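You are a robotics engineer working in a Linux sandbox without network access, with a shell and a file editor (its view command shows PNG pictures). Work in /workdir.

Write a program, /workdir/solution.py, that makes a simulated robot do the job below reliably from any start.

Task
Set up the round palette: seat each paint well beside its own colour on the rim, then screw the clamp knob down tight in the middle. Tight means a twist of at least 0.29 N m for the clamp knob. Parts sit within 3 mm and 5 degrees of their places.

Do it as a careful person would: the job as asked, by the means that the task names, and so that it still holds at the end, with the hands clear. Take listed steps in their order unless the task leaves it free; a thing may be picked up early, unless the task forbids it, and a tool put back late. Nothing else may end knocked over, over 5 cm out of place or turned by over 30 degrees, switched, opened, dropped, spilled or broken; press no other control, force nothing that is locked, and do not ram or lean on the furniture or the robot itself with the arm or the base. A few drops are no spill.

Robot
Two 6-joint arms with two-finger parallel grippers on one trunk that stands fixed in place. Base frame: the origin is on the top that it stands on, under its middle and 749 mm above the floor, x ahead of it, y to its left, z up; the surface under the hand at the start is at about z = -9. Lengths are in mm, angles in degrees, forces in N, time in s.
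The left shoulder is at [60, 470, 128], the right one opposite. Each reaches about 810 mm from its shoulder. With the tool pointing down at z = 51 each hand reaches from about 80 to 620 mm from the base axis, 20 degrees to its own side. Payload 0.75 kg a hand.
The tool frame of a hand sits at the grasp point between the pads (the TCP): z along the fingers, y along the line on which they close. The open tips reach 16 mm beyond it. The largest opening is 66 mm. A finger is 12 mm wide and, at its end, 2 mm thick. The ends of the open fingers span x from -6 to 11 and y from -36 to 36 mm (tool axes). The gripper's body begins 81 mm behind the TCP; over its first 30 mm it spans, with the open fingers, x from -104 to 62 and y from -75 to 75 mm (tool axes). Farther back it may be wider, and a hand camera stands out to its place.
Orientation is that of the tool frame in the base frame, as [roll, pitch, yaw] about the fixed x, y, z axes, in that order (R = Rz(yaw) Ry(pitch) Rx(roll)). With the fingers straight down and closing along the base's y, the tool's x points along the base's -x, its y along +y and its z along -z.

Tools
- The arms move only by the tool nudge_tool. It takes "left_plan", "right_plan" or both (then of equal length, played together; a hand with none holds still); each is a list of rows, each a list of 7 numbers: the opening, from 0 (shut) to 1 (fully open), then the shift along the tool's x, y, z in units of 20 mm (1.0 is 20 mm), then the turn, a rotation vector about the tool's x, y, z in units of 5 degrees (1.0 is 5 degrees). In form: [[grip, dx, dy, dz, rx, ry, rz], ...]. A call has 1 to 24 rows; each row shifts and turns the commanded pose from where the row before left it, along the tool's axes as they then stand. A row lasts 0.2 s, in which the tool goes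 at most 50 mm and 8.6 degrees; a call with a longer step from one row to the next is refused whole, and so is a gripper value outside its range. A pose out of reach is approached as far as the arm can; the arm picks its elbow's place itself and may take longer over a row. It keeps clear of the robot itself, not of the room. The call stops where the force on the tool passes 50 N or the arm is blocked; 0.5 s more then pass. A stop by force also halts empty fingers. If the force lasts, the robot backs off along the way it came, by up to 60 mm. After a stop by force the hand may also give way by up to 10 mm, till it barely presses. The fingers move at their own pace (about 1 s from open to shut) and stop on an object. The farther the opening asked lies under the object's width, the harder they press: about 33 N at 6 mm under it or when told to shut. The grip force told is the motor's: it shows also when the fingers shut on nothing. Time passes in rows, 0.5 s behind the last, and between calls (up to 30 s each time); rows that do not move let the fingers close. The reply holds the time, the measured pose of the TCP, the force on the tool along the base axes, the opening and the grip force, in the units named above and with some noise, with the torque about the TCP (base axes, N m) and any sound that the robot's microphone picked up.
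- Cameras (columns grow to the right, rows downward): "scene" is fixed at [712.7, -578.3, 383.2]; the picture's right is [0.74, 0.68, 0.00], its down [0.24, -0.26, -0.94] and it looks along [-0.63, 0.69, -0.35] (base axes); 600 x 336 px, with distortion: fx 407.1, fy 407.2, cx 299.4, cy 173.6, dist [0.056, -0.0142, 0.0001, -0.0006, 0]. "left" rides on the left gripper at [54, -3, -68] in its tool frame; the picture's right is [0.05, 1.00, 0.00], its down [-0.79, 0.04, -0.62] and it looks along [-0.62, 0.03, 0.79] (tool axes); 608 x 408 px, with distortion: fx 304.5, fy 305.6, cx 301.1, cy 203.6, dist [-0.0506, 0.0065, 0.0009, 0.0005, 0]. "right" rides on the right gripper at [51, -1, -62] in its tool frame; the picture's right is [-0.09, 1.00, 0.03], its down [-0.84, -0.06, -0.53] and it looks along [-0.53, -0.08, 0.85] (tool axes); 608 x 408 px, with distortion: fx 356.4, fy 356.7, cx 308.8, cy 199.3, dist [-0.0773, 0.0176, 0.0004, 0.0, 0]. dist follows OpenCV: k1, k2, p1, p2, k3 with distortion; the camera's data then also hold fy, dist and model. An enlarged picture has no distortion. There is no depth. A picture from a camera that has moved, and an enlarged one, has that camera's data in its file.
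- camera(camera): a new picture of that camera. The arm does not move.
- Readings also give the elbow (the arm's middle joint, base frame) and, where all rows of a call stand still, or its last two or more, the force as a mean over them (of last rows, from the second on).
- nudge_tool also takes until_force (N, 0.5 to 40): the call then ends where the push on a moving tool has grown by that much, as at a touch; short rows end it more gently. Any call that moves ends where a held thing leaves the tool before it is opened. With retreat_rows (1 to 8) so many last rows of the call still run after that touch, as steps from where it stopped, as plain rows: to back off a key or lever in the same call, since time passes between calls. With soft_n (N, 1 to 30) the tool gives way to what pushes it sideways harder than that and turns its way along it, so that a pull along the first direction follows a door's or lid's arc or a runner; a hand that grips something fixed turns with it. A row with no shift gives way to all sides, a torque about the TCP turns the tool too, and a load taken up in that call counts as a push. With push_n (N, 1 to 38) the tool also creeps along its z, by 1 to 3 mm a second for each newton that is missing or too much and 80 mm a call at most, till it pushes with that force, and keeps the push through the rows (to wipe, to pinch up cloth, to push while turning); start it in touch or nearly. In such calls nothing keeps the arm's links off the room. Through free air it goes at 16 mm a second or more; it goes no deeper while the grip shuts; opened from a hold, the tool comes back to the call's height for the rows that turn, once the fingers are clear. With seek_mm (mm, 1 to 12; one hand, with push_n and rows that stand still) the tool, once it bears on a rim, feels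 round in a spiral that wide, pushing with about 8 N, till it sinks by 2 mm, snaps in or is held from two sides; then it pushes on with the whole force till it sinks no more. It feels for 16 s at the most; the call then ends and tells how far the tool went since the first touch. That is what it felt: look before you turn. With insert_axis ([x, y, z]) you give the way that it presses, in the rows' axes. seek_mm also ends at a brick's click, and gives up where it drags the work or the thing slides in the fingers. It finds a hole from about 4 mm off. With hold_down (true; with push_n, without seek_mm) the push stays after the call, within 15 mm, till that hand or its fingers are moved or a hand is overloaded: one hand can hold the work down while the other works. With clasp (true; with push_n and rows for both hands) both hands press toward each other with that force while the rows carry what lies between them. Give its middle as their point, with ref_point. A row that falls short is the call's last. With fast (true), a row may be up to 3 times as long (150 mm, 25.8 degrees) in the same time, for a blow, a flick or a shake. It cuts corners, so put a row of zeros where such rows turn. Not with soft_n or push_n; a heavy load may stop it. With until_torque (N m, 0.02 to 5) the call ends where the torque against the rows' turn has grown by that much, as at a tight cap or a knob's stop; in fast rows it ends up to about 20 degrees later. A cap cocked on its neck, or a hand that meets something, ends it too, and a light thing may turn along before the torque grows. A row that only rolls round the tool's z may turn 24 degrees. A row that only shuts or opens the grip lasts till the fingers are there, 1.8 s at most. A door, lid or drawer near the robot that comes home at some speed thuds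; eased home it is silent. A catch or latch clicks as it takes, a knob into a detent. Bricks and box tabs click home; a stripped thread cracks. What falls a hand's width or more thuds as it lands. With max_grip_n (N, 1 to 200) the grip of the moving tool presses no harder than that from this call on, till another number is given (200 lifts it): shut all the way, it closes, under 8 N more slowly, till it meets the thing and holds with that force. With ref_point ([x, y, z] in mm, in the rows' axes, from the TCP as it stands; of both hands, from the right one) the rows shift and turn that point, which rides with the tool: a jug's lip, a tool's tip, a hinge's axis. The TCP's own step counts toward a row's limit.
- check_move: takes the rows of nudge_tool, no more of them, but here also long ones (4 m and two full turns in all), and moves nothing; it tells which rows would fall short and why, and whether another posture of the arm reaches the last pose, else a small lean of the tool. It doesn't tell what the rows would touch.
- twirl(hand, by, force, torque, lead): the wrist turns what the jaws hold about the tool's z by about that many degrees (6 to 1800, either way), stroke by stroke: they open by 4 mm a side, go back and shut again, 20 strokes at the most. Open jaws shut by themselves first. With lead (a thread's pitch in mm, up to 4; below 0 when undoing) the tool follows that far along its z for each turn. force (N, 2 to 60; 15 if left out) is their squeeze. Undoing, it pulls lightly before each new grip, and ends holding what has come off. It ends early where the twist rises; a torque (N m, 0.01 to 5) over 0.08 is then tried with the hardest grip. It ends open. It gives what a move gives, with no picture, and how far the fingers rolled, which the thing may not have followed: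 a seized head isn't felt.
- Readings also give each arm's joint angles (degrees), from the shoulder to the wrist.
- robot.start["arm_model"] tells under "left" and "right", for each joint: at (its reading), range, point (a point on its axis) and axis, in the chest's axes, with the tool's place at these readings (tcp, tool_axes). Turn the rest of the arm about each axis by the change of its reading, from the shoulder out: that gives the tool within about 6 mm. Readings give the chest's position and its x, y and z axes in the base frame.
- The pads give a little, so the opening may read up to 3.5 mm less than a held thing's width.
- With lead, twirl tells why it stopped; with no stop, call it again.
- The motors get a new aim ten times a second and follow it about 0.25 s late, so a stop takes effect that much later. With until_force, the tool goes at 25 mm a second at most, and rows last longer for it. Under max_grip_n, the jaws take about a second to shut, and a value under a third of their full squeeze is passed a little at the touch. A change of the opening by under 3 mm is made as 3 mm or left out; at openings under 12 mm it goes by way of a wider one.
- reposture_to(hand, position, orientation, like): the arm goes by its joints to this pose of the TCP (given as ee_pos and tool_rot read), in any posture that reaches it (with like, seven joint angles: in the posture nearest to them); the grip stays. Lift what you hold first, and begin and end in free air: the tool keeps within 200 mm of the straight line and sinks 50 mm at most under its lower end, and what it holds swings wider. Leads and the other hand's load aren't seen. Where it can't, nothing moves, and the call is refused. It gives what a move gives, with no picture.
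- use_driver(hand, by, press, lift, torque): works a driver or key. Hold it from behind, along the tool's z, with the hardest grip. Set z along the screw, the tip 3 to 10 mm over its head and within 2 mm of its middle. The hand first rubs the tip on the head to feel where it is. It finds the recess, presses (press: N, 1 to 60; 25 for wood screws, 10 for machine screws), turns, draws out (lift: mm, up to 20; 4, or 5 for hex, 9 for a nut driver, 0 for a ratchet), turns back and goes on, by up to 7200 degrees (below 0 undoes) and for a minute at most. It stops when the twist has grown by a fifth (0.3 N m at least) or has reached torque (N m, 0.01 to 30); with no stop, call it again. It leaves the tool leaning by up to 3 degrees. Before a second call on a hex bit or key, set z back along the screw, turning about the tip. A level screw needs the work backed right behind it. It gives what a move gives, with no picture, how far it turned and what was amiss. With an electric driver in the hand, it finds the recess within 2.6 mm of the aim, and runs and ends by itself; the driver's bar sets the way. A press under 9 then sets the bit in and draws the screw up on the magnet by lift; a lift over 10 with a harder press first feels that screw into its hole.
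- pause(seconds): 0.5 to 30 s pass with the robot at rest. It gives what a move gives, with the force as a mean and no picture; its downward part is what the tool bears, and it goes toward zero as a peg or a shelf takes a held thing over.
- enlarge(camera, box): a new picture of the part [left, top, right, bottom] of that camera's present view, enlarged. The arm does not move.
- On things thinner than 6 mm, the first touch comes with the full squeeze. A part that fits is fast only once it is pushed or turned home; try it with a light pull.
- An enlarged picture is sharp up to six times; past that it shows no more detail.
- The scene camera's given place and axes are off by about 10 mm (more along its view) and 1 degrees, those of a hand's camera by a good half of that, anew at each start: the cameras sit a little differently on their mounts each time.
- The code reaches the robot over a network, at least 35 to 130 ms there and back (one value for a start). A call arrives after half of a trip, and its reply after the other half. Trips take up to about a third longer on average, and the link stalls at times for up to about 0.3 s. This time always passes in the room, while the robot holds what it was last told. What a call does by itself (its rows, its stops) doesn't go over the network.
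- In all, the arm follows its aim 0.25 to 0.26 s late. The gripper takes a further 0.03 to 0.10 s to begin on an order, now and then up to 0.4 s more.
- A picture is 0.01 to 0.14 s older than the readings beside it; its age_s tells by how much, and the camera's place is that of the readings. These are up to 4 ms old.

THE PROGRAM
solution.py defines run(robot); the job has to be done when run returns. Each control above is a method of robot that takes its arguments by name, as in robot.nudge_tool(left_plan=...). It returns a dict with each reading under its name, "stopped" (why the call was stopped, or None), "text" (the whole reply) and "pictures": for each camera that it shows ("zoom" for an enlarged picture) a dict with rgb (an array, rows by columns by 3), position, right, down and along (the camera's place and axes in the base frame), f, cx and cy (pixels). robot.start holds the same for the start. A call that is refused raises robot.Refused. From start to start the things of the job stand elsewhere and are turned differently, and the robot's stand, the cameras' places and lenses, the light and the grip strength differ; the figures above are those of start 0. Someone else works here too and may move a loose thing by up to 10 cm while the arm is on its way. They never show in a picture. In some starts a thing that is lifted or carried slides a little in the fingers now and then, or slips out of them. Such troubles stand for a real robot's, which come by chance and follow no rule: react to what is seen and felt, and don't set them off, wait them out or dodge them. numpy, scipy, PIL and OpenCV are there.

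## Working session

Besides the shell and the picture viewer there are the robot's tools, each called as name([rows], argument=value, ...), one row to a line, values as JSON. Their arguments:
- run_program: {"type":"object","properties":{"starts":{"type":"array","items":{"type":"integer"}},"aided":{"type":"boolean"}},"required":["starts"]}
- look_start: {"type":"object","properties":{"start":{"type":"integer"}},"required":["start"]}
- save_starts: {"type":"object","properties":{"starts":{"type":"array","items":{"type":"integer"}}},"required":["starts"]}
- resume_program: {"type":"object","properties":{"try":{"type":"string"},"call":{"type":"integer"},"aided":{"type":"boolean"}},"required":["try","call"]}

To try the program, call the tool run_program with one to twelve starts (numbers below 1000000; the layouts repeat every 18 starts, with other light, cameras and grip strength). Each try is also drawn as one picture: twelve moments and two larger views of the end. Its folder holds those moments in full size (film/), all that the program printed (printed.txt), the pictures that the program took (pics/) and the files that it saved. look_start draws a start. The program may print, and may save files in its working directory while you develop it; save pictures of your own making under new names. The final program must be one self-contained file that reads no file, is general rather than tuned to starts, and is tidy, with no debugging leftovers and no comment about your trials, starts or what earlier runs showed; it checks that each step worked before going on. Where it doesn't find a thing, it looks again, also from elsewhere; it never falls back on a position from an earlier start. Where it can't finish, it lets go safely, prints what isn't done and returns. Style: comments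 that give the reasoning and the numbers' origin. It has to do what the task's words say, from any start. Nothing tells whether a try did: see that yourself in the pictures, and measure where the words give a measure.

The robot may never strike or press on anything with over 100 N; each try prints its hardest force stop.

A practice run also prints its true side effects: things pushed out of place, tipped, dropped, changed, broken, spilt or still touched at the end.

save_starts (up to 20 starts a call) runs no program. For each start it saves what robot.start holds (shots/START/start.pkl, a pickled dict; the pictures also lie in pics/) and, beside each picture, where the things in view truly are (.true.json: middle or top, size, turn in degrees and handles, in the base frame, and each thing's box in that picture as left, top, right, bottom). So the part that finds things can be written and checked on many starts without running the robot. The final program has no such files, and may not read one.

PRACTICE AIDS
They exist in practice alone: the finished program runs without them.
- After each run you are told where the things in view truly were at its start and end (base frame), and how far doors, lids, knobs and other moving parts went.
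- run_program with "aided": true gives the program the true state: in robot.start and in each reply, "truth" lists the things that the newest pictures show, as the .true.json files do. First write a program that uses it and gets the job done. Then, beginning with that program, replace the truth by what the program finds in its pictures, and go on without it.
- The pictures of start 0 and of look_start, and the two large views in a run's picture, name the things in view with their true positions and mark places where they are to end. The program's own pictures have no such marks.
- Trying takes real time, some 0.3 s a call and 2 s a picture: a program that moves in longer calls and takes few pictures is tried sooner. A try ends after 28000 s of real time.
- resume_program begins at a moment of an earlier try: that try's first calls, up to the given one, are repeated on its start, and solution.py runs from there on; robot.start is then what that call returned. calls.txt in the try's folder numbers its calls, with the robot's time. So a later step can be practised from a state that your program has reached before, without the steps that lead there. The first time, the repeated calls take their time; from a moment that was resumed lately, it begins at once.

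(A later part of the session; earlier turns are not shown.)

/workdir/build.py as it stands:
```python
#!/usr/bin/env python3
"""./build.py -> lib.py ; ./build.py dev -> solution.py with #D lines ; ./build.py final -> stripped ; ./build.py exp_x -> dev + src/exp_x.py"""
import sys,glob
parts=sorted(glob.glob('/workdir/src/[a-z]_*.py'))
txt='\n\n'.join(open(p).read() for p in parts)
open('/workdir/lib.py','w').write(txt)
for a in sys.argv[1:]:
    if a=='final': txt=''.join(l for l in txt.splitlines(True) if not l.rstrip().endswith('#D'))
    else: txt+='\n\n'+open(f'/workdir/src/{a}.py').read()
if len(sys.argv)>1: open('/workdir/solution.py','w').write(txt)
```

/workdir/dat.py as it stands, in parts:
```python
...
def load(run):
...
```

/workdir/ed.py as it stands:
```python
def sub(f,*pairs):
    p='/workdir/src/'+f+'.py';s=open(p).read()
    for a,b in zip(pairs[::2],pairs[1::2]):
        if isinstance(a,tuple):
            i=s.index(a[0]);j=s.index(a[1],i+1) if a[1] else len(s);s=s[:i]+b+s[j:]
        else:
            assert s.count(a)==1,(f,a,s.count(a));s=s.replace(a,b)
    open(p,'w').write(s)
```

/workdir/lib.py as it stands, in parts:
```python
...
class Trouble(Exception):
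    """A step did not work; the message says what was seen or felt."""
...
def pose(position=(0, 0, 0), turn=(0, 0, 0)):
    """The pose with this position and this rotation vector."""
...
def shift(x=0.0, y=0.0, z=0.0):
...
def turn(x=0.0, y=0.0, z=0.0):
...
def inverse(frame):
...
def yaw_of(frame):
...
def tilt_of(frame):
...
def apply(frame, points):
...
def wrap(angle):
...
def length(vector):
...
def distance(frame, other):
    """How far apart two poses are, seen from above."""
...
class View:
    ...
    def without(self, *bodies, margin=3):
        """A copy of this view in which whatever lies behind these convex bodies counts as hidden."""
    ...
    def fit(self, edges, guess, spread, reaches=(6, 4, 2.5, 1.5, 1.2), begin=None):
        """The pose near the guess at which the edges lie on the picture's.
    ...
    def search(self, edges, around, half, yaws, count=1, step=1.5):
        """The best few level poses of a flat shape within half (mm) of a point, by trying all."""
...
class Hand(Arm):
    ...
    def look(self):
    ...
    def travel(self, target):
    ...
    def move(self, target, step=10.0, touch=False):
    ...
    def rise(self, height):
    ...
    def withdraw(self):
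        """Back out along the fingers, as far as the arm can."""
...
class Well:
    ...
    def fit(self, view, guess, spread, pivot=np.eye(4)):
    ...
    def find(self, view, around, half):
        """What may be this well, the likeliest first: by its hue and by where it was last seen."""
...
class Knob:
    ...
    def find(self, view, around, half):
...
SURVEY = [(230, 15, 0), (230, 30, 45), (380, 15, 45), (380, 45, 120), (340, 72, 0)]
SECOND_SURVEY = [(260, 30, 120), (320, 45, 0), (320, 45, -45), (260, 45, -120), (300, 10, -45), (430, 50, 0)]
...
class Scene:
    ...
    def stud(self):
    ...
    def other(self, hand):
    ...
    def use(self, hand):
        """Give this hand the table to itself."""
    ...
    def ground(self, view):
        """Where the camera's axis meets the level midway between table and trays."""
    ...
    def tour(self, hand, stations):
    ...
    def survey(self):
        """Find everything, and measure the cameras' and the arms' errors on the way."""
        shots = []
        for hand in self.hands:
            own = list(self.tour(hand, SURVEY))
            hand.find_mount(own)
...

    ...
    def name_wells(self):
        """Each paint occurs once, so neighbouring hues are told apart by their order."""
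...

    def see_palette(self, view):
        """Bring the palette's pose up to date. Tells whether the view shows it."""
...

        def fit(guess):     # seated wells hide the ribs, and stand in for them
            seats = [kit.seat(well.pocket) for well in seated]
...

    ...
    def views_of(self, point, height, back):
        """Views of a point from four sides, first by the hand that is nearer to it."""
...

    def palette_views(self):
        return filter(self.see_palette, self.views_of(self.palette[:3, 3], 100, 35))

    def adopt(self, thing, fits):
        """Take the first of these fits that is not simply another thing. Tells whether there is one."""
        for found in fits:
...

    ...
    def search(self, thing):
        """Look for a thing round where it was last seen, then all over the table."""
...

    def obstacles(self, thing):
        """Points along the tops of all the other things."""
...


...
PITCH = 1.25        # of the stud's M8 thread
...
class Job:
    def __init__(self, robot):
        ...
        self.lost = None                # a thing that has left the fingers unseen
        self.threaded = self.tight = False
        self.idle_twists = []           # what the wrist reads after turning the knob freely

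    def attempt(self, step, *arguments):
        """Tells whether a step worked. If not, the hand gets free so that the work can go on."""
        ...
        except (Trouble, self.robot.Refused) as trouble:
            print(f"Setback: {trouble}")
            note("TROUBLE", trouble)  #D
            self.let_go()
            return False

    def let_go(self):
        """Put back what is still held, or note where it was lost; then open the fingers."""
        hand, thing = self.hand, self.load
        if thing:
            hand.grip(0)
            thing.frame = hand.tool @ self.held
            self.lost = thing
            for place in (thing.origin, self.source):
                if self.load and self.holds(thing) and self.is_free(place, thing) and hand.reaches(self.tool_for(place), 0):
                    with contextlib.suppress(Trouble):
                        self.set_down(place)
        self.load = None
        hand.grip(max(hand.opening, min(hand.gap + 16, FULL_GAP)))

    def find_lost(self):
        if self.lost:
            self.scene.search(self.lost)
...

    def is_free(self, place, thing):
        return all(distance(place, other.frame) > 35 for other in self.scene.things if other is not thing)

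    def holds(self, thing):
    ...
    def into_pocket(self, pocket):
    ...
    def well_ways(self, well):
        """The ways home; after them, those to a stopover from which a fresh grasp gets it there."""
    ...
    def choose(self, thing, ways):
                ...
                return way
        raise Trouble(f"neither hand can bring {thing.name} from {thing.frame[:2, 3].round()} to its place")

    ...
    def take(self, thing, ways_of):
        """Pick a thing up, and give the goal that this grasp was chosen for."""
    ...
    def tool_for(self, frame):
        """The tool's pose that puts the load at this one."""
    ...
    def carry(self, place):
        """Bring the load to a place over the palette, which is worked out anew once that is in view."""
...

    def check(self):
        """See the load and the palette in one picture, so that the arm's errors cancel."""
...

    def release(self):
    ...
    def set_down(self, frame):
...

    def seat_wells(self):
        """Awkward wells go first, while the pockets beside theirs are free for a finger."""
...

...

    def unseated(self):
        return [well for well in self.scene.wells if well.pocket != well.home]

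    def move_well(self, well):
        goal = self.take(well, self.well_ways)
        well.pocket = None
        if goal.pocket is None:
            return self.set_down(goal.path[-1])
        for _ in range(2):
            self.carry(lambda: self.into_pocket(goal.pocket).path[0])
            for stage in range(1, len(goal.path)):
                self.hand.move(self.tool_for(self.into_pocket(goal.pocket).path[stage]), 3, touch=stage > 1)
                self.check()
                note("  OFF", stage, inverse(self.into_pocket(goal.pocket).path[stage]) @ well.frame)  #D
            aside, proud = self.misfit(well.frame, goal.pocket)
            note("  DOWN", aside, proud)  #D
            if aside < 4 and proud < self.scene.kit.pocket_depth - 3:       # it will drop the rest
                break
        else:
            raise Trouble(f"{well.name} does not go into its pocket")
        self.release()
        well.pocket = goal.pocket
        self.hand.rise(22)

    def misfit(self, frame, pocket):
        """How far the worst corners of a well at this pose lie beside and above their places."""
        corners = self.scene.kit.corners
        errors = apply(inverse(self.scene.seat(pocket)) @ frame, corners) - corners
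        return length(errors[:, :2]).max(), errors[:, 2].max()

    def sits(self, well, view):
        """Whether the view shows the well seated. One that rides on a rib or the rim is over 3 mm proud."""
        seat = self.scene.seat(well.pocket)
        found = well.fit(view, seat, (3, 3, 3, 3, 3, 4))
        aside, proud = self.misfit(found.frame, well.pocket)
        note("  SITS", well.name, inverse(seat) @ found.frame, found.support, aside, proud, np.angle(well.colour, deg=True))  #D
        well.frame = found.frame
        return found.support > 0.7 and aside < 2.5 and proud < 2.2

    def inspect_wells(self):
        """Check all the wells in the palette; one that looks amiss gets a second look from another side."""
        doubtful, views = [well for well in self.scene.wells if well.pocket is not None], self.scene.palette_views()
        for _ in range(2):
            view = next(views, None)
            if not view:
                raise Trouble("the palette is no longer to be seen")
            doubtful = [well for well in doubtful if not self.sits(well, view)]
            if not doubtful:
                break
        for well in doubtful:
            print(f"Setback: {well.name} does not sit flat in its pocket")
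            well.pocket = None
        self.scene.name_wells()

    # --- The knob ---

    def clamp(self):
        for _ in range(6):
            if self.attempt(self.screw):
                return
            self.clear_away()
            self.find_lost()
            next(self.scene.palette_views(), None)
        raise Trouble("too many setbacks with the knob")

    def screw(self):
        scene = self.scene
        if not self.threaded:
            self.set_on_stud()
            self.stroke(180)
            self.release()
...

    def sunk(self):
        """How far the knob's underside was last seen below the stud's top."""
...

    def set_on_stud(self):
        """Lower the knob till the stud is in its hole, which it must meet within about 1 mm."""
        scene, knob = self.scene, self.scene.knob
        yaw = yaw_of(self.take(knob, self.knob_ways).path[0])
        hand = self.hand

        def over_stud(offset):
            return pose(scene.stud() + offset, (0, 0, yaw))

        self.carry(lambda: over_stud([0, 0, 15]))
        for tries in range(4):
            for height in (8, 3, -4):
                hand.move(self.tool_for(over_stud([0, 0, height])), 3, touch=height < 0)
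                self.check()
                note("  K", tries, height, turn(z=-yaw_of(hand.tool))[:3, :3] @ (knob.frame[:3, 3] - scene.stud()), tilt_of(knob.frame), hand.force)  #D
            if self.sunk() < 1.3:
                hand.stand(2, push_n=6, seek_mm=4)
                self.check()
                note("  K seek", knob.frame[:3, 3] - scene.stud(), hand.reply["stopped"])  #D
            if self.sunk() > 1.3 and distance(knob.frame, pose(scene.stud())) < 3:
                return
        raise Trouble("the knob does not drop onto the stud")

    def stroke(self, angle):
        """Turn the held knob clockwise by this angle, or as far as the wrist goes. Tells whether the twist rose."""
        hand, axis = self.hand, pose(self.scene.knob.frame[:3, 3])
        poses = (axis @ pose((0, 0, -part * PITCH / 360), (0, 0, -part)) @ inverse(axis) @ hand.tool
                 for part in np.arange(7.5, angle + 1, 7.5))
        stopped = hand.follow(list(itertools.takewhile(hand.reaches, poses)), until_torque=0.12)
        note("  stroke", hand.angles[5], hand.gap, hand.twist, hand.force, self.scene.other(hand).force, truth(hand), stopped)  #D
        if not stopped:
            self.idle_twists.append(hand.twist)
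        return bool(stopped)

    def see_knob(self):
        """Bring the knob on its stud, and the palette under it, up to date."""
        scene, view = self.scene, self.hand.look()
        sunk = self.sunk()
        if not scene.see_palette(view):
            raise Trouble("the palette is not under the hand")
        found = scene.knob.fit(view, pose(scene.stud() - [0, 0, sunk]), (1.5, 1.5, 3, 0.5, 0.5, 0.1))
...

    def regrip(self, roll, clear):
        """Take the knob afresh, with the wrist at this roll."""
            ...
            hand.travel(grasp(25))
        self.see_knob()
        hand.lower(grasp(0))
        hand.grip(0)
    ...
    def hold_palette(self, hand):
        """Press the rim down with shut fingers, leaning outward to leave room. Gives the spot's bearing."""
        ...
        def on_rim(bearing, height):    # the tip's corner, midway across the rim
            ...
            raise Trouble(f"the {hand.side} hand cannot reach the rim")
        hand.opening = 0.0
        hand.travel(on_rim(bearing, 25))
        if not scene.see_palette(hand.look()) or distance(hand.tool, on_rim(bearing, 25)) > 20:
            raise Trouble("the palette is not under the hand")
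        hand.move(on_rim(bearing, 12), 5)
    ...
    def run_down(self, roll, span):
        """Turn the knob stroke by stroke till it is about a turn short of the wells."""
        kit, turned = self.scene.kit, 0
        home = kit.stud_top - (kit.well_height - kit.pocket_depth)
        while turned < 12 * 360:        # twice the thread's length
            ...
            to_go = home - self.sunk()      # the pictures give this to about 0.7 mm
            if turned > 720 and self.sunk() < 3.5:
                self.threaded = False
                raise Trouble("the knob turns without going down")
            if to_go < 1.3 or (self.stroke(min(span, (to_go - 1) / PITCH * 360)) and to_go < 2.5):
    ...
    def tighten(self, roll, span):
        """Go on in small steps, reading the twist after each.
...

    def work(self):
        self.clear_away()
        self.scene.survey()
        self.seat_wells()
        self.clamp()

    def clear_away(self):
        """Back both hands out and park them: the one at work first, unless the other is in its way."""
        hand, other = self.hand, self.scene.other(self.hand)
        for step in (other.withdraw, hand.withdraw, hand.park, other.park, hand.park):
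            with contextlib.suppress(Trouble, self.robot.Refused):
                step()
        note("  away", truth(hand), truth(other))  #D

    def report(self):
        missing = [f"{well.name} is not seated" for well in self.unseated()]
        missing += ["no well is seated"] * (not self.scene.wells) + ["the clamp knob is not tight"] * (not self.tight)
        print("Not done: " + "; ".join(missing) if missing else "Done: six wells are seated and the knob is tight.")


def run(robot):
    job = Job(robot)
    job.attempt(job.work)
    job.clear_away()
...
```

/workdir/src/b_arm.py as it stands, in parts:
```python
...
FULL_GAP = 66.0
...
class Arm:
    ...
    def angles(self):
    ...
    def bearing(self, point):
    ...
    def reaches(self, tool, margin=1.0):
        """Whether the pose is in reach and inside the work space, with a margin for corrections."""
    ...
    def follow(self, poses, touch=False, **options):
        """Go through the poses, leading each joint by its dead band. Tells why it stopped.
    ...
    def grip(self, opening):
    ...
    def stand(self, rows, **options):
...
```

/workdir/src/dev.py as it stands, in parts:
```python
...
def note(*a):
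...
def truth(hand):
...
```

```bash
cd /workdir && python3 - <<'EOF'
from ed import sub
sub('h_scene',
 ('    def see_palette(self, view):', '        def fit(guess):'), '''    def seated(self):
        return [well for well in self.wells if well.pocket is not None]

    def without_loose(self, view):
        """The view less the knob and the loose wells, where they may hide a part of the palette."""
        return view.without(*(apply(thing.frame, thing.body) for thing in self.things if thing not in self.seated()
                              and distance(thing.frame, self.palette) < self.kit.radius + 40))

    def see_palette(self, view):
        """Bring the palette's pose up to date. Tells whether the view shows it."""
        kit, seated, view = self.kit, self.seated(), self.without_loose(view)

''',
 ('        for hand in self.hands:\n            for view in map(hand.view, self.tour(hand, SURVEY + SECOND', '    def obstacles'),
 '''        views = [hand.view(shot) for hand in self.hands for shot in self.tour(hand, SURVEY + SECOND_SURVEY)]
        fits = [found for view in views for found in thing.find(view, self.ground(view) + [0, 0, thing.height], 330)]
        if not self.adopt(thing, sorted(fits, key=lambda found: -found.support * found.shown)):
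            raise Trouble(f"{thing.name} is nowhere to be seen right side up")

''')
sub('i_job',
 '''        self.threaded = self.tight = False
''', '''        self.on_stud = self.tight = False
        self.setbacks = 0
''',
 '''            print(f"Setback: {trouble}")
''', '''            print(f"Setback: {trouble}")
            self.setbacks += 1
''',
 ('    def let_go(self):', '    def is_free'), '''    def let_go(self):
        """Put back what is still held, or note where it was lost; then open the fingers and back out."""
        hand, thing = self.hand, self.load
        if thing and not self.on_stud:      # a knob whose thread has caught would carry the palette off
            hand.grip(0)
            thing.frame = hand.tool @ self.held
            self.lost = thing
            for place in (thing.origin, self.source):
                if self.load and self.holds(thing) and self.is_free(place, thing) and hand.reaches(self.tool_for(place), 0):
                    with contextlib.suppress(Trouble):
                        self.set_down(place)
        self.load = None
        hand.grip(max(hand.opening, min(hand.gap + 16, FULL_GAP)))
        hand.withdraw()

''',
 '''        raise Trouble(f"neither hand can bring''', '''        self.lost = thing       # it may have been mistaken for something else, or moved since
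        raise Trouble(f"neither hand can bring''',
 '''    def check(self):''', '''    def steer(self, place, touch):
        """Bring the load to a place close by. Where friction holds it short, aim once more and beyond."""
        beyond = np.zeros(3)
        for _ in range(2):
            self.hand.move(self.tool_for(pose(beyond) @ place()), 3, touch)
            self.check()
            error = self.load.frame[:3, 3] - place()[:3, 3]
            note("  OFF", int(beyond.any()), inverse(place()) @ self.load.frame, self.hand.force)  #D
            if length(error[:2]) < 2.5 and error[2] < 3.5:
                return
            beyond = -error.clip(-4, 4) * touch     # a free move counts from the measured pose anyway

    def check(self):''',
 ('    def seat_wells(self):', '    def misfit'), '''    def unseated(self):
        return [well for well in self.scene.wells if well.pocket != well.home]

    def urgency(self, well):
        """A well that lies on the palette goes first, then awkward ones, while the pockets beside theirs are free."""
        way = next(self.well_ways(well), None)
        if not way or any(other.pocket == well.home for other in self.scene.wells):
            return -1 if way and well.pocket is not None else -2
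        return way.cost + 1000 * (distance(well.frame, self.scene.palette) < self.scene.kit.radius)

    def move_well(self):
        well = max(self.unseated(), key=self.urgency)
        goal = self.take(well, self.well_ways)
        well.pocket = None
        if goal.pocket is None:
            return self.set_down(goal.path[-1])
        for _ in range(3):
            self.carry(lambda: self.into_pocket(goal.pocket).path[0])
            for stage in range(1, len(goal.path)):
                self.steer(lambda: self.into_pocket(goal.pocket).path[stage], touch=stage > 1)
            aside, proud = self.misfit(well.frame, goal.pocket)
            note("  DOWN", aside, proud)  #D
            if aside < 4 and proud < self.scene.kit.pocket_depth - 3:       # it will drop the rest
                break
        else:
            raise Trouble(f"{well.name} does not go into its pocket")
        self.release()
        well.pocket = goal.pocket
        self.hand.rise(22)

''',
 ('    def sits(self', '    def sunk(self):'), '''    def sits(self, well, view):
        """Whether the well looks seated. One that rides on a rib or the rim is over 3 mm proud."""
        seat = self.scene.seat(well.pocket)
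        found = well.fit(self.scene.without_loose(view), seat, (3, 3, 3, 3, 3, 4))
        aside, proud = self.misfit(found.frame, well.pocket)
        note("  SITS", well.name, inverse(seat) @ found.frame, found.support, found.shown, aside, proud, np.angle(well.colour, deg=True))  #D
        if found.shown < 0.6 and any(distance(seat, thing.frame) < 60 for thing in self.scene.things
                                     if thing not in self.scene.seated()):
            return True     # something lies on it; it is looked at again when that is gone
        well.frame = found.frame
        return found.support > 0.7 and aside < 2.5 and proud < 2.2

    def inspect_wells(self):
        """Check all the wells in the palette; one that looks amiss gets a second look from another side."""
        doubtful = self.scene.seated()
        for view in itertools.islice(self.scene.palette_views(), 2):
            doubtful = [well for well in doubtful if not self.sits(well, view)]
            if not doubtful:
                break
        for well in doubtful:
            print(f"Setback: {well.name} does not sit flat in its pocket")
            self.setbacks += 1
            well.pocket = None
        self.scene.name_wells()

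    # --- The knob ---

    def clamp(self):
        scene = self.scene
        if not self.on_stud:
            self.set_on_stud()
        # The nearer arm is the stiffer one, so it turns the knob while the other holds the palette.
        self.hand = min(self.hands, key=lambda hand: length(scene.stud() - hand.chain.shoulder))
        held_at = self.hold_palette(scene.use(scene.other(self.hand)))
        # The wrist rolls within its range, and keeps the gripper's long side 60 degrees from the other hand.
        away = wrap(self.hand.bearing(scene.stud()) - held_at + 180)
        first, last = np.clip([away - 120, away + 120], -160, 160)
        note("  rolls", first, last)  #D
        self.run_down(first, last - first)
        self.tighten(first, last - first)
        scene.other(self.hand).withdraw()
        self.hand.grip(scene.knob.opening)
        note("  END", truth(self.hand))  #D

''',
 ('    def set_on_stud(self):', '    def see_knob'), '''    def set_on_stud(self):
        """Lower the knob onto the stud, which it must meet within about 1 mm, and start the thread."""
        scene, knob = self.scene, self.scene.knob
        yaw = yaw_of(self.take(knob, self.knob_ways).path[0])
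        hand = self.hand

        def over_stud(height):
            return pose(scene.stud() + [0, 0, height], (0, 0, yaw))

        self.carry(lambda: over_stud(15))
        for _ in range(4):
            self.steer(lambda: over_stud(8), touch=False)
            self.on_stud = True
            self.steer(lambda: over_stud(3), touch=False)
            hand.move(self.tool_for(over_stud(-4)), 3, touch=True)
            self.check()
            note("  K", knob.frame[:3, 3] - scene.stud(), tilt_of(knob.frame), hand.force)  #D
            if self.sunk() < 0.7:       # that much is the pictures' error, so it may be resting on the top
                hand.stand(2, push_n=6, seek_mm=4)
                hand.stand(6, push_n=1)
            self.stroke(150)
            self.check()
            # The thread begins 1 to 3 mm up the hole, so depth tells little. A light pull tells if it has caught.
            sunk, tool = self.sunk(), hand.tool
            hand.move(shift(z=6) @ tool, 3, touch=True)
            self.check()
            note("  K pull", sunk, self.sunk(), hand.tool[2, 3] - tool[2, 3], hand.force)  #D
            if self.sunk() > sunk - 1.5:
                hand.move(tool, 3, touch=True)
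                self.release()
                return hand.withdraw()
            self.on_stud = False
        raise Trouble("the knob's thread does not catch")

    def stroke(self, angle):
        """Turn the held knob clockwise by this angle, or as far as the wrist goes. Tells whether the twist rose."""
        hand, axis = self.hand, pose(self.scene.knob.frame[:3, 3])
        helix = (axis @ pose((0, 0, -part * PITCH / 360), (0, 0, -part)) @ inverse(axis) @ hand.tool
                 for part in np.arange(7.5, angle + 1, 7.5))
        poses = [hand.tool, *itertools.takewhile(hand.reaches, helix)]
        # Aiming 3 mm low till the last row gives a light push, which keeps the knob on its thread.
        stopped = hand.follow([shift(z=-3) @ tool for tool in poses] + poses[-1:], touch=True, until_torque=0.12)
        note("  stroke", hand.angles[5], hand.gap, hand.twist, hand.force, self.scene.other(hand).force, truth(hand), stopped)  #D
        if not stopped:
            self.idle_twists.append(hand.twist)
        return bool(stopped)

''',
 ('    def see_knob(self):', '    def regrip'), '''    def see_knob(self, view):
        """Bring the knob on its stud, and the palette under it, up to date."""
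        scene, sunk = self.scene, self.sunk()
        if not scene.see_palette(view):
            raise Trouble("the palette is not under the hand")
        found = scene.knob.fit(view, pose(scene.stud() - [0, 0, sunk]), (1.5, 1.5, 3, 0.5, 0.5, 0.1))
        note("  knob", turn(z=-yaw_of(self.hand.tool))[:3, :3] @ (found.frame[:3, 3] - scene.stud()), found.support, found.shown, yaw_of(scene.palette))  #D
        if found.support < 0.5:
            if sunk < 5:        # deeper than that, it cannot have come off
                self.on_stud, self.lost = False, scene.knob
            raise Trouble("the knob is not to be seen on the stud")
        scene.knob.frame = found.frame

''',
 '        self.see_knob()\n', '        self.see_knob(hand.look())\n',
 '''        hand.opening = 0.0
        hand.travel(on_rim(bearing, 25))
''', '''        hand.travel(on_rim(bearing, 25))
        hand.grip(0)
''',
 '''                self.threaded = False
                raise Trouble("the knob turns''', '''                self.on_stud = False
                raise Trouble("the knob turns''',
 ('    def work(self):', '    def clear_away'), '''    def work(self):
        self.clear_away()
        self.scene.survey()
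        for _ in range(30):     # six wells, their stopovers, the knob, and setbacks
            if self.unseated():
                self.attempt(self.move_well)
            else:
                self.attempt(self.clamp)
                self.clear_away()
            if self.tight or self.setbacks > 10:
                return
            self.take_stock()

    def take_stock(self):
        if self.on_stud:
            self.attempt(self.see_knob, next(self.scene.palette_views()))
        if self.lost:
            self.scene.search(self.lost)
            self.lost = None
        if not self.on_stud:
            self.inspect_wells()

''')
sub('h_scene', ('    def palette_views(self):', '    def adopt'), '''    def palette_views(self):
        yield from filter(self.see_palette, self.views_of(self.palette[:3, 3], 100, 35))
        raise Trouble("the palette is no longer to be seen")

''')
sub('i_job', '''        kit, turned = self.scene.kit, 0
''', '''        kit, turned, start = self.scene.kit, 0, self.sunk()
''', 'if turned > 720 and self.sunk() < 3.5:', 'if turned > 900 and self.sunk() < min(start + 1, 4):')
EOF
grep -n "threaded\|find_lost\|seat_wells" src/[a-z]_*.py; ./build.py dev && python3 -c "import solution"
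```

```text
(no output)
```

run_program(starts=[3,5,6,8], aided=true)

```text
start 3: the program ran to its end; ended at 835 s after 735 calls; force stops 0; side effects: none; picture: runs/045_start3/film.png
truly, at the start (base frame, mm): round palette middle [198.0, 23.0, 22.0], turned -80.0 degrees; scarlet paint well middle [154.0, -166.0, 15.0], turned -76.0 degrees; gamboge paint well middle [112.0, 245.0, 15.0], turned 98.0 degrees; lemon yellow paint well middle [424.0, -150.0, 9.0], turned -130.0 degrees; phthalo blue paint well middle [273.0, 209.0, 15.0], turned 28.0 degrees; ultramarine paint well middle [169.0, 312.0, 15.0], turned 43.0 degrees; permanent rose paint well middle [272.0, -248.0, 15.0], turned 21.0 degrees; clamp knob middle [198.0, -274.0, 16.0], turned -117.0 degrees; knob tray middle [254.0, -197.0, 4.0], turned -82.0 degrees; well tray middle [173.0, 262.0, 4.0], turned -90.0 degrees
truly, at the end (base frame, mm): round palette middle [193.0, 30.0, 22.0], turned -79.0 degrees; scarlet paint well middle [236.0, 15.0, 25.0], turned -109.0 degrees; gamboge paint well middle [201.0, -15.0, 25.0], turned -169.0 degrees; lemon yellow paint well middle [159.0, 0.0, 25.0], turned 131.0 degrees; phthalo blue paint well middle [151.0, 45.0, 25.0], turned 71.0 degrees; ultramarine paint well middle [184.0, 74.0, 25.0], turned 11.0 degrees; permanent rose paint well middle [228.0, 60.0, 25.0], turned -49.0 degrees; clamp knob middle [193.0, 30.0, 48.0], turned 74.0 degrees; well tray middle [173.0, 262.0, 4.0], turned -90.0 degrees; knob tray middle [254.0, -197.0, 4.0], turned -82.0 degrees
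Done: six wells are seated and the knob is tight.

start 5: the program ran to its end; ended at 973 s after 843 calls; force stops 0; side effects: none; picture: runs/045_start5/film.png
truly, at the start (base frame, mm): round palette middle [257.0, -8.0, 15.0], turned -98.0 degrees; scarlet paint well middle [216.0, 219.0, 8.0], turned -160.0 degrees; gamboge paint well middle [307.0, 286.0, 8.0], turned -72.0 degrees; lemon yellow paint well middle [309.0, -288.0, 8.0], turned 120.0 degrees; phthalo blue paint well middle [464.0, 191.0, 2.0], turned 76.0 degrees; ultramarine paint well middle [243.0, -184.0, 8.0], turned -111.0 degrees; permanent rose paint well middle [364.0, -181.0, 8.0], turned 122.0 degrees; clamp knob middle [226.0, -289.0, 8.0], turned 169.0 degrees; knob tray middle [296.0, -238.0, -3.0], turned -94.0 degrees; well tray middle [264.0, 240.0, -3.0], turned -88.0 degrees
truly, at the end (base frame, mm): round palette middle [258.0, -8.0, 15.0], turned -117.0 degrees; scarlet paint well middle [281.0, -45.0, 18.0], turned -147.0 degrees; gamboge paint well middle [237.0, -46.0, 18.0], turned 153.0 degrees; lemon yellow paint well middle [214.0, -9.0, 18.0], turned 93.0 degrees; phthalo blue paint well middle [234.0, 30.0, 18.0], turned 33.0 degrees; ultramarine paint well middle [278.0, 31.0, 18.0], turned -26.0 degrees; permanent rose paint well middle [301.0, -6.0, 18.0], turned -87.0 degrees; clamp knob middle [258.0, -8.0, 40.0], turned 78.0 degrees; knob tray middle [296.0, -240.0, -3.0], turned -93.0 degrees; well tray middle [264.0, 240.0, -3.0], turned -88.0 degrees
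Setback: the left arm did not get there: stopped in row 5 (left hand): the held thing left the tool; the commanded pose is now the measured one
Setback: the left arm did not get there: stopped in row 6 (left hand): the held thing left the tool; the commanded pose is now the measured one
Done: six wells are seated and the knob is tight.

start 6: the program ran to its end; ended at 1132 s after 984 calls; force stops 1, the hardest at 50 N; side effects: none; picture: runs/045_start6/film.png
truly, at the start (base frame, mm): round palette middle [241.0, 9.0, 18.0], turned -74.0 degrees; scarlet paint well middle [353.0, -172.0, 11.0], turned -100.0 degrees; gamboge paint well middle [207.0, -183.0, 11.0], turned 147.0 degrees; lemon yellow paint well middle [307.0, 232.0, 11.0], turned -142.0 degrees; phthalo blue paint well middle [155.0, 197.0, 11.0], turned -58.0 degrees; ultramarine paint well middle [224.0, 301.0, 11.0], turned 95.0 degrees; permanent rose paint well middle [329.0, -263.0, 11.0], turned 124.0 degrees; clamp knob middle [251.0, -361.0, 6.0], turned -71.0 degrees; well tray middle [223.0, 246.0, 1.0], turned -80.0 degrees; knob tray middle [274.0, -210.0, 1.0], turned -81.0 degrees
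truly, at the end (base frame, mm): round palette middle [241.0, 29.0, 18.0], turned -107.0 degrees; scarlet paint well middle [270.0, -3.0, 21.0], turned -137.0 degrees; gamboge paint well middle [229.0, -12.0, 21.0], turned 163.0 degrees; lemon yellow paint well middle [201.0, 20.0, 21.0], turned 103.0 degrees; phthalo blue paint well middle [212.0, 60.0, 21.0], turned 43.0 degrees; ultramarine paint well middle [255.0, 69.0, 21.0], turned -17.0 degrees; permanent rose paint well middle [283.0, 39.0, 21.0], turned -77.0 degrees; clamp knob middle [241.0, 29.0, 42.0], turned 165.0 degrees; well tray middle [223.0, 246.0, 1.0], turned -80.0 degrees; knob tray middle [274.0, -210.0, 1.0], turned -81.0 degrees
Setback: the palette is not under the hand
Setback: the right hand feels nothing under it
Done: six wells are seated and the knob is tight.

start 8: the program ran to its end; ended at 870 s after 714 calls; force stops 0; side effects: none; picture: runs/045_start8/film.png
truly, at the start (base frame, mm): round palette middle [226.0, -37.0, 14.0], turned 88.0 degrees; scarlet paint well middle [287.0, -244.0, 7.0], turned 125.0 degrees; gamboge paint well middle [185.0, -317.0, 7.0], turned 167.0 degrees; lemon yellow paint well middle [19.0, 172.0, 1.0], turned -64.0 degrees; phthalo blue paint well middle [256.0, 146.0, 7.0], turned -141.0 degrees; ultramarine paint well middle [130.0, -211.0, 7.0], turned -109.0 degrees; permanent rose paint well middle [174.0, 249.0, 7.0], turned 173.0 degrees; clamp knob middle [250.0, 323.0, 2.0], turned -125.0 degrees; well tray middle [204.0, -267.0, -3.0], turned 83.0 degrees; knob tray middle [184.0, 188.0, -3.0], turned 93.0 degrees
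truly, at the end (base frame, mm): round palette middle [235.0, -27.0, 14.0], turned 78.0 degrees; scarlet paint well middle [204.0, 2.0, 17.0], turned 48.0 degrees; gamboge paint well middle [243.0, 13.0, 17.0], turned -12.0 degrees; lemon yellow paint well middle [275.0, -15.0, 17.0], turned -72.0 degrees; phthalo blue paint well middle [266.0, -56.0, 17.0], turned -132.0 degrees; ultramarine paint well middle [225.0, -68.0, 17.0], turned 168.0 degrees; permanent rose paint well middle [194.0, -40.0, 17.0], turned 108.0 degrees; clamp knob middle [235.0, -27.0, 38.0], turned 163.0 degrees; well tray middle [204.0, -267.0, -3.0], turned 83.0 degrees; knob tray middle [184.0, 188.0, -3.0], turned 93.0 degrees
Done: six wells are seated and the knob is tight.
```

```bash
cd /workdir
cat > knob.sh <<'EOF'
#!/bin/bash
for r in "$@"; do echo "=== $r"; awk '/== the clamp/{p=1} p' runs/$r/notes.txt | grep -vE "  palette \[|held|spot|regrip|  at |  knob \[|OFF|stroke" | cut -c1-${W:-190}; done
EOF
chmod +x knob.sh; ./knob.sh 045_start3 045_start5 045_start8
```

```text
=== 045_start3
[75] == the clamp knob right 0.30 [ 1.7  1.0 26.4] lean 0.00 pocket None spare 346.10 77.42
[82]   K [-0.3 -0.2 -2.2] 0.43 [0.0 3.6 2.9]
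[84]   K pull 3.44 3.51 0.43 [ -4.7 -13.7 -12.6]
[85]   hold right 298.90 [ -3.9 -10.3  22.1] [ 0.5  2.8  1.7 -0.3  1.3 -0.1]
[85]   rolls 48.04 160.00
[108]   TWIST 0.12 0.67 29.50 [-4.0 11.5 23.0] False 
     2   5   8  16  24  26  28  36  44  52  55  58  66  74  82  90  98 106 
   286 288 290 298 306 309 311 319 327 335 338 340 348 356   5  12  20  28 
   -78 -78 -78 -78 -78 -78 -78 -78 -78 -78 -78 -78 -78 -78 -78 -78 -78 -78 
     3   3   4   8  10   6   3   6   6  10   8   5   7   7   1   3   1  -1 
    27  24  24  27  27  25  24  27  27  27  25  26  26  27  22  24  21  23
[109]   TWIST 0.12 0.67 28.90 [-0.7  9.0 26.3] False 
     2   5   8  10  12  20  28  36  44  52  60  68  76  84  92 100 108 
    30  33  35  38  40  48  56  64  73  80  89  96 105 112 120 128 136 
   -78 -78 -78 -78 -78 -78 -78 -78 -78 -78 -78 -78 -78 -78 -78 -78 -78 
    11   0  11   8   9   2   2   0   2   3   6   8   7   9   2   7   8 
    27  23  24  26  27  26  24  25  25  23  24  27  23  23  22  23  26
[110]   TWIST 0.12 0.67 29.50 [-4.1 15.3 21.4] False 
     2   5   8  16  24  32  40  48  56  64  66  68  76  84  92 100 108 
   139 141 144 152 160 168 176 184 192 200 202 205 213 221 229 237 245 
   -78 -78 -78 -78 -78 -78 -78 -78 -78 -78 -78 -78 -78 -78 -78 -78 -78 
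     1   2  -5   3  -1   3   6   3   8  11   9   2   2   8   9   9   3 
    24  26  22  23  23  23  26  24  25  24  26  22  23  24  21  22  21
[111]   TWIST 0.12 0.67 28.90 [-3.3  9.6 20.9] False 
     2   5   8  16  24  32  40  48  56  64  72  80  88  96 104 112 
   246 248 249 257 265 272 280 288 296 304 312 320 328 336 344 352 
   -78 -78 -78 -78 -78 -78 -78 -78 -78 -78 -78 -78 -78 -78 -78 -78 
     0   0   1   4   1  -2   1   3   9   7   6   7   6   8   6   6 
    25  24  21  23  21  22  22  24  24  22  23  21  22  22  20  21
[112]   TWIST 0.12 0.67 28.90 [-3.6 13.7 22.8] False 
     2   5   8  16  24  26  28  36  44  52  55  58  60  62  70  78  86  94 102 110 
   357 359   2  10  17  20  23  31  39  47  50  52  55  57  66  73  82  90  98 106 
   -78 -78 -78 -78 -78 -78 -78 -78 -78 -78 -78 -78 -78 -78 -78 -78 -78 -78 -78 -78 
     5   1   7   1  11   7   3   7   7  11  12  12   9   9   5   7   4   5   3   0 
    22  24  24  25  26  23  22  24  26  25  27  25  27  26  25  26  24  26  22  23
[113]   TWIST 0.12 0.61 28.90 [-3.3  5.4 18.9] False 
     2   5   8  16  24  32  40  48  56  64  66  68  71  74  76  78  81  84  86  88  91  94  96  98 101 104 106 
   108 110 113 121 129 137 145 153 161 169 171 174 176 178 180 181 182 183 184 185 186 188 189 191 192 193 194 
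   -78 -78 -78 -78 -78 -78 -78 -78 -78 -78 -78 -78 -78 -78 -78 -78 -78 -78 -78 -78 -79 -79 -79 -79 -79 -79 -79 
     6  -2   6   4   7   5   7   9   8  14  18  21  20  20  19  24  17  18   8  22  20  19  29  32  28  31  33 
    26  23  21  25  23  23  26  25  24  26  25  25  25  24  24  23  23  19  20  22  22  21  22  20  20  21  19
[114]   TWIST 0.12 0.55 28.60 [-4.3  6.1 27.6] True 
     2   5   8  10  12  15  18  20  22  25  28  30  32  35  38 
   192 194 195 196 197 198 199 200 201 202 203 204 206 207 209 
   -79 -79 -79 -79 -79 -79 -79 -79 -79 -79 -79 -79 -79 -79 -79 
    17  18  27  31  22  32  32  30  43  48  26  59  53  61  63 
    24  24  24  27  24  26  27  27  26  26  27  26  26  27  28
[114]   END [208.0, -79.0]
[114]   away [207.0, -79.0] [207.0, -79.0]
[114]   away [207.0, -79.0] [207.0, -79.0]
=== 045_start5
[82] == the clamp knob right 0.35 [ 1.0  1.7 26.1] lean 0.00 pocket None spare 337.67 84.38
[90]   K [-0.4 -0.3 -1.0] 0.28 [-1.0 -1.6  4.0]
[92]   K pull 1.56 1.57 2.39 [ -3.8  -9.5 -11.4]
[93]   hold left 67.09 [-2.0  7.5 22.2] [ 2.9 -4.1  2.5  1.0  1.7  0.6]
[93]   rolls 59.29 160.00
[94]   palette anew [-7.0 -3.9 -0.0 -0.1 -0.1 -2.7] 0.84 0.71
[119]   TWIST 0.12 0.67 27.70 [-0.6 -4.7 22.6] False 
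     2   5   8  16  24  32  40  48  56  64  72  80  88  96 
   212 214 217 224 232 240 248 256 264 273 280 289 296 304 
   -103 -103 -103 -103 -103 -103 -103 -103 -103 -103 -103 -103 -103 -103 
     5   3   5   1   5   4   6   7   3   0   3   2   4   0 
    27  25  26  27  25  24  27  26  24  23  23  22  21  23
[120]   palette anew [ 4.3  4.9  0.2  0.1 -0.3 -1.2] 0.96 0.62
[120]   TWIST 0.12 0.67 28.00 [ -4.2 -11.3  23.3] False 
     2   5   8  16  24  32  40  48  56  64  72  80  88  96 
   305 307 310 318 326 334 341 349 358   5  13  21  29  37 
   -104 -104 -104 -104 -104 -104 -105 -105 -105 -105 -105 -105 -105 -105 
     8   5   9   6   4   4   3   6   1   6   5   4   1   4 
    27  25  24  27  27  24  24  24  23  23  23  22  22  23
[121]   palette anew [ 5.8  6.9 -0.1 -0.3 -0.2 -1.7] 0.93 0.65
[121]   TWIST 0.12 0.66 27.70 [ -6.2 -14.8  24.2] False 
     2   5   8  10  12  20  28  36  39  42  44  46  49  52  54  56  59  62  64  66  69  72  74  76  79  82  84  86  89  92 100 
    27  29  32  34  37  45  52  60  62  65  67  70  73  75  77  80  83  85  87  90  93  95  98  99 101 104 106 109 111 114 122 
   -106 -106 -106 -106 -106 -106 -107 -107 -107 -107 -107 -107 -107 -107 -107 -107 -107 -107 -107 -107 -107 -107 -107 -108 -108 -108 -108 -108 -108 -108 -108 
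    10   8  10   7   9   7   8  14  12  14  15  12  10  12  13  11  13  12  13  12   9  13  13  11  11  13  11  12   9   9   5 
    27  24  25  23  22  24  25  25  23  24  24  24  25  26  26  26  24  25  26  26  26  25  25  25  25  25  25  25  25  25  24
[122]   palette anew [ 3.0  4.5 -0.1 -0.2 -0.1 -2.7] 0.94 0.66
[122]   TWIST 0.12 0.66 28.00 [ -6.6 -12.2  24.7] False 
     2   5   8  16  24  32  40  48  56  64  72  80  88  96 
   123 125 128 136 144 152 160 168 176 184 192 200 208 216 
   -108 -108 -108 -108 -108 -108 -108 -108 -108 -108 -108 -108 -108 -108 
     4   3   6   0   4   7   8   7   8   9   9   8   6   9 
    27  27  26  26  26  27  27  25  27  26  25  27  26  25
[123]   TWIST 0.12 0.66 28.30 [ -7.3 -15.0  26.6] False 
     2   5   8  16  24  32  40  42  44  52  60  68  76  84  92 100 
   218 220 222 230 238 246 254 256 259 267 275 283 291 299 307 315 
   -108 -108 -108 -108 -108 -108 -109 -109 -109 -109 -109 -109 -109 -109 -109 -109 
     7   7   4   8   8   8  10   3   5   1   7   3   5   0   2   0 
    29  30  26  28  29  30  26  29  30  27  30  28  26  27  26  27
[124]   TWIST 0.12 0.66 27.70 [ -9.6 -18.2  23.5] False 
     2   5   8  16  24  32  34  36  39  42  44  46  49  52  54  56  59  62  64  66  69  72  74  82  90  98 
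   316 319 322 329 338 346 348 350 352 355 357   0   2   5   7  10  12  15  18  20  23  25  28  36  44  52 
   -109 -109 -109 -109 -109 -109 -109 -110 -110 -110 -110 -110 -110 -110 -110 -110 -110 -110 -110 -110 -110 -110 -110 -110 -110 -110 
     8   5   6   6   4  11  10  10   9  11   8  10   9  10  10  10   6  12  10  12  11   9   9   6   7  -2 
    25  25  24  26  27  25  27  24  26  24  24  25  26  25  24  24  25  24  22  24  25  24  24  27  24  24
[125]   TWIST 0.12 0.64 27.70 [-4.1 -9.7 20.6] False 
     2   5   8  16  24  32  40  48  56  64  72  80  82  84  92  95 
    54  56  58  66  75  83  90  99 106 115 123 131 134 136 142 145 
   -108 -108 -108 -108 -108 -108 -108 -108 -108 -108 -108 -108 -108 -108 -109 -109 
     0   0   8   7   6   5   6   6   3   4  -3  24   2   6  38  11 
    25  26  24  24  24  25  25  26  24  25  21  22  22  22  21  21
[126]   TWIST 0.12 0.59 27.70 [-0.7 -2.2 20.6] True 
     2   5   8  10  12  15  18  20  22  25  28  30  32  35 
   146 148 150 151 153 155 155 155 155 157 159 162 164 165 
   -109 -110 -110 -110 -110 -111 -112 -114 -116 -116 -116 -116 -116 -117 
    18  19  23  38  38  49  53  64  65  40  54  61  70  69 
    23  24  23  22  22  22  20  21  20  21  21  22  22  21
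[126]   END [165.0, -117.0]
[126]   away [165.0, -117.0] [165.0, -117.0]
[126]   away [165.0, -117.0] [165.0, -117.0]
=== 045_start8
[80] == the clamp knob left 0.17 [ 1.7 -1.0 25.8] lean 0.00 pocket None spare 336.16 51.85
[88]   K [-0.6  0.9 -0.8] 0.36 [-0.1 -2.9  4.3]
[90]   K pull 1.97 2.04 -0.01 [ 0.6 -1.6 -6.6]
[91]   hold left 63.46 [-4.2  7.5 21.7] [ 2.1 -4.5  2.4  1.1  1.8  0.4]
[91]   rolls -160.00 -54.49
[92]   palette anew [ 1.0 -5.2  0.6 -0.2 -0.4 -2.4] 0.90 0.64
[112]   TWIST 0.12 0.67 27.20 [ 1.2 -0.6 20.1] False 
     2   5   8  16  24  32  40  48  56  64  72  80  88  96 104 
   302 305 307 315 323 331 339 347 355   3  11  19  27  35  43 
    85  85  85  85  85  85  85  85  85  85  85  85  85  85  85 
    -3  -1   1   7   3   6   7   3   5   6   5   1  -1   1  -4 
    25  23  22  20  20  21  20  21  22  21  20  22  20  19  20
[113]   TWIST 0.12 0.67 27.00 [ 0.1 -0.3 19.0] False 
     2   5   8  16  24  32  40  48  56  64  72  80  88  96 104 
    46  48  51  58  67  75  83  91  99 107 116 123 131 140 148 
    85  85  85  85  85  85  85  85  85  85  85  85  85  85  85 
     2   0   5   6   7   3   4   5   0  -1  -2   1  -4   0  -1 
    25  25  25  23  22  22  22  23  22  22  22  20  20  18  19
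[114]   TWIST 0.12 0.67 27.00 [-2.0 -2.0 19.8] False 
     2   5   8  16  24  32  40  48  56  64  72  80  88  96 104 
   150 151 154 161 169 177 185 193 201 209 217 226 233 242 250 
    85  84  84  84  84  84  84  84  84  84  84  84  84  84  84 
     5   3   1   3  -3   6   8   7   7   8   6   0   4  -1  -2 
    24  26  26  22  22  24  24  23  22  25  25  23  22  22  20
[115]   TWIST 0.12 0.67 27.20 [ 0.1 -2.8 22.0] False 
     2   5   8  16  24  32  40  48  56  64  72  80  88  96 104 
   252 254 257 265 273 281 289 297 305 313 321 329 337 346 354 
    84  84  84  84  84  84  84  84  84  84  84  84  84  84  84 
     5  -1   1   0  -2   3   2   2   0   3   7   4   4   3  -2 
    28  23  22  24  23  23  24  23  23  23  22  23  22  21  22
[116]   TWIST 0.12 0.67 26.80 [-0.6 -7.2 18.8] False 
     2   5   8  16  24  32  40  48  56  64  66  68  76  84  92 100 
   355 358   0   8  16  24  32  39  48  55  58  60  69  76  84  92 
    84  84  84  84  84  84  84  84  84  84  84  84  84  84  84  84 
     7   6   7  -2  -3   1   0   5   5  10   8   6   0   0   2   1 
    25  24  25  22  23  22  21  22  21  21  21  22  22  20  21  19
[117]   TWIST 0.12 0.67 27.40 [-1.2 -2.0 19.4] False 
     2   5   8  16  24  32  40  48  56  64  72  80  88  96 104 
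    94  97  99 107 115 123 131 139 147 155 163 171 180 187 195 
    84  84  84  84  84  84  84  84  84  84  84  84  84  84  84 
     1   7   4  -2   6   3  -1   2   9   3   1   2   1   3   1 
    24  22  23  23  24  23  24  21  22  19  19  20  18  19  19
[118]   TWIST 0.12 0.61 27.00 [-2.1 -5.1 21.8] True 
     2   5   8  10  18  20  23  26  34  42  50  58  60  62  65  68  70  72  75  78  80  82  85  88 
   198 201 203 206 214 216 219 222 229 238 246 253 256 258 260 263 266 268 270 271 273 273 274 274 
    84  84  84  84  84  84  84  84  84  84  84  84  84  84  84  84  84  84  84  83  83  81  80  78 
     8  11   6   9  10  11   7   6   8   9   8  17  21  38  45  26  34  42  52  64  60  55  63  66 
    27  24  27  25  26  25  25  27  23  23  21  22  21  21  21  22  22  22  22  20  20  21  21  22
[118]   END [275.0, 78.0]
[118]   away [275.0, 78.0] [275.0, 78.0]
[118]   away [275.0, 78.0] [275.0, 78.0]
```

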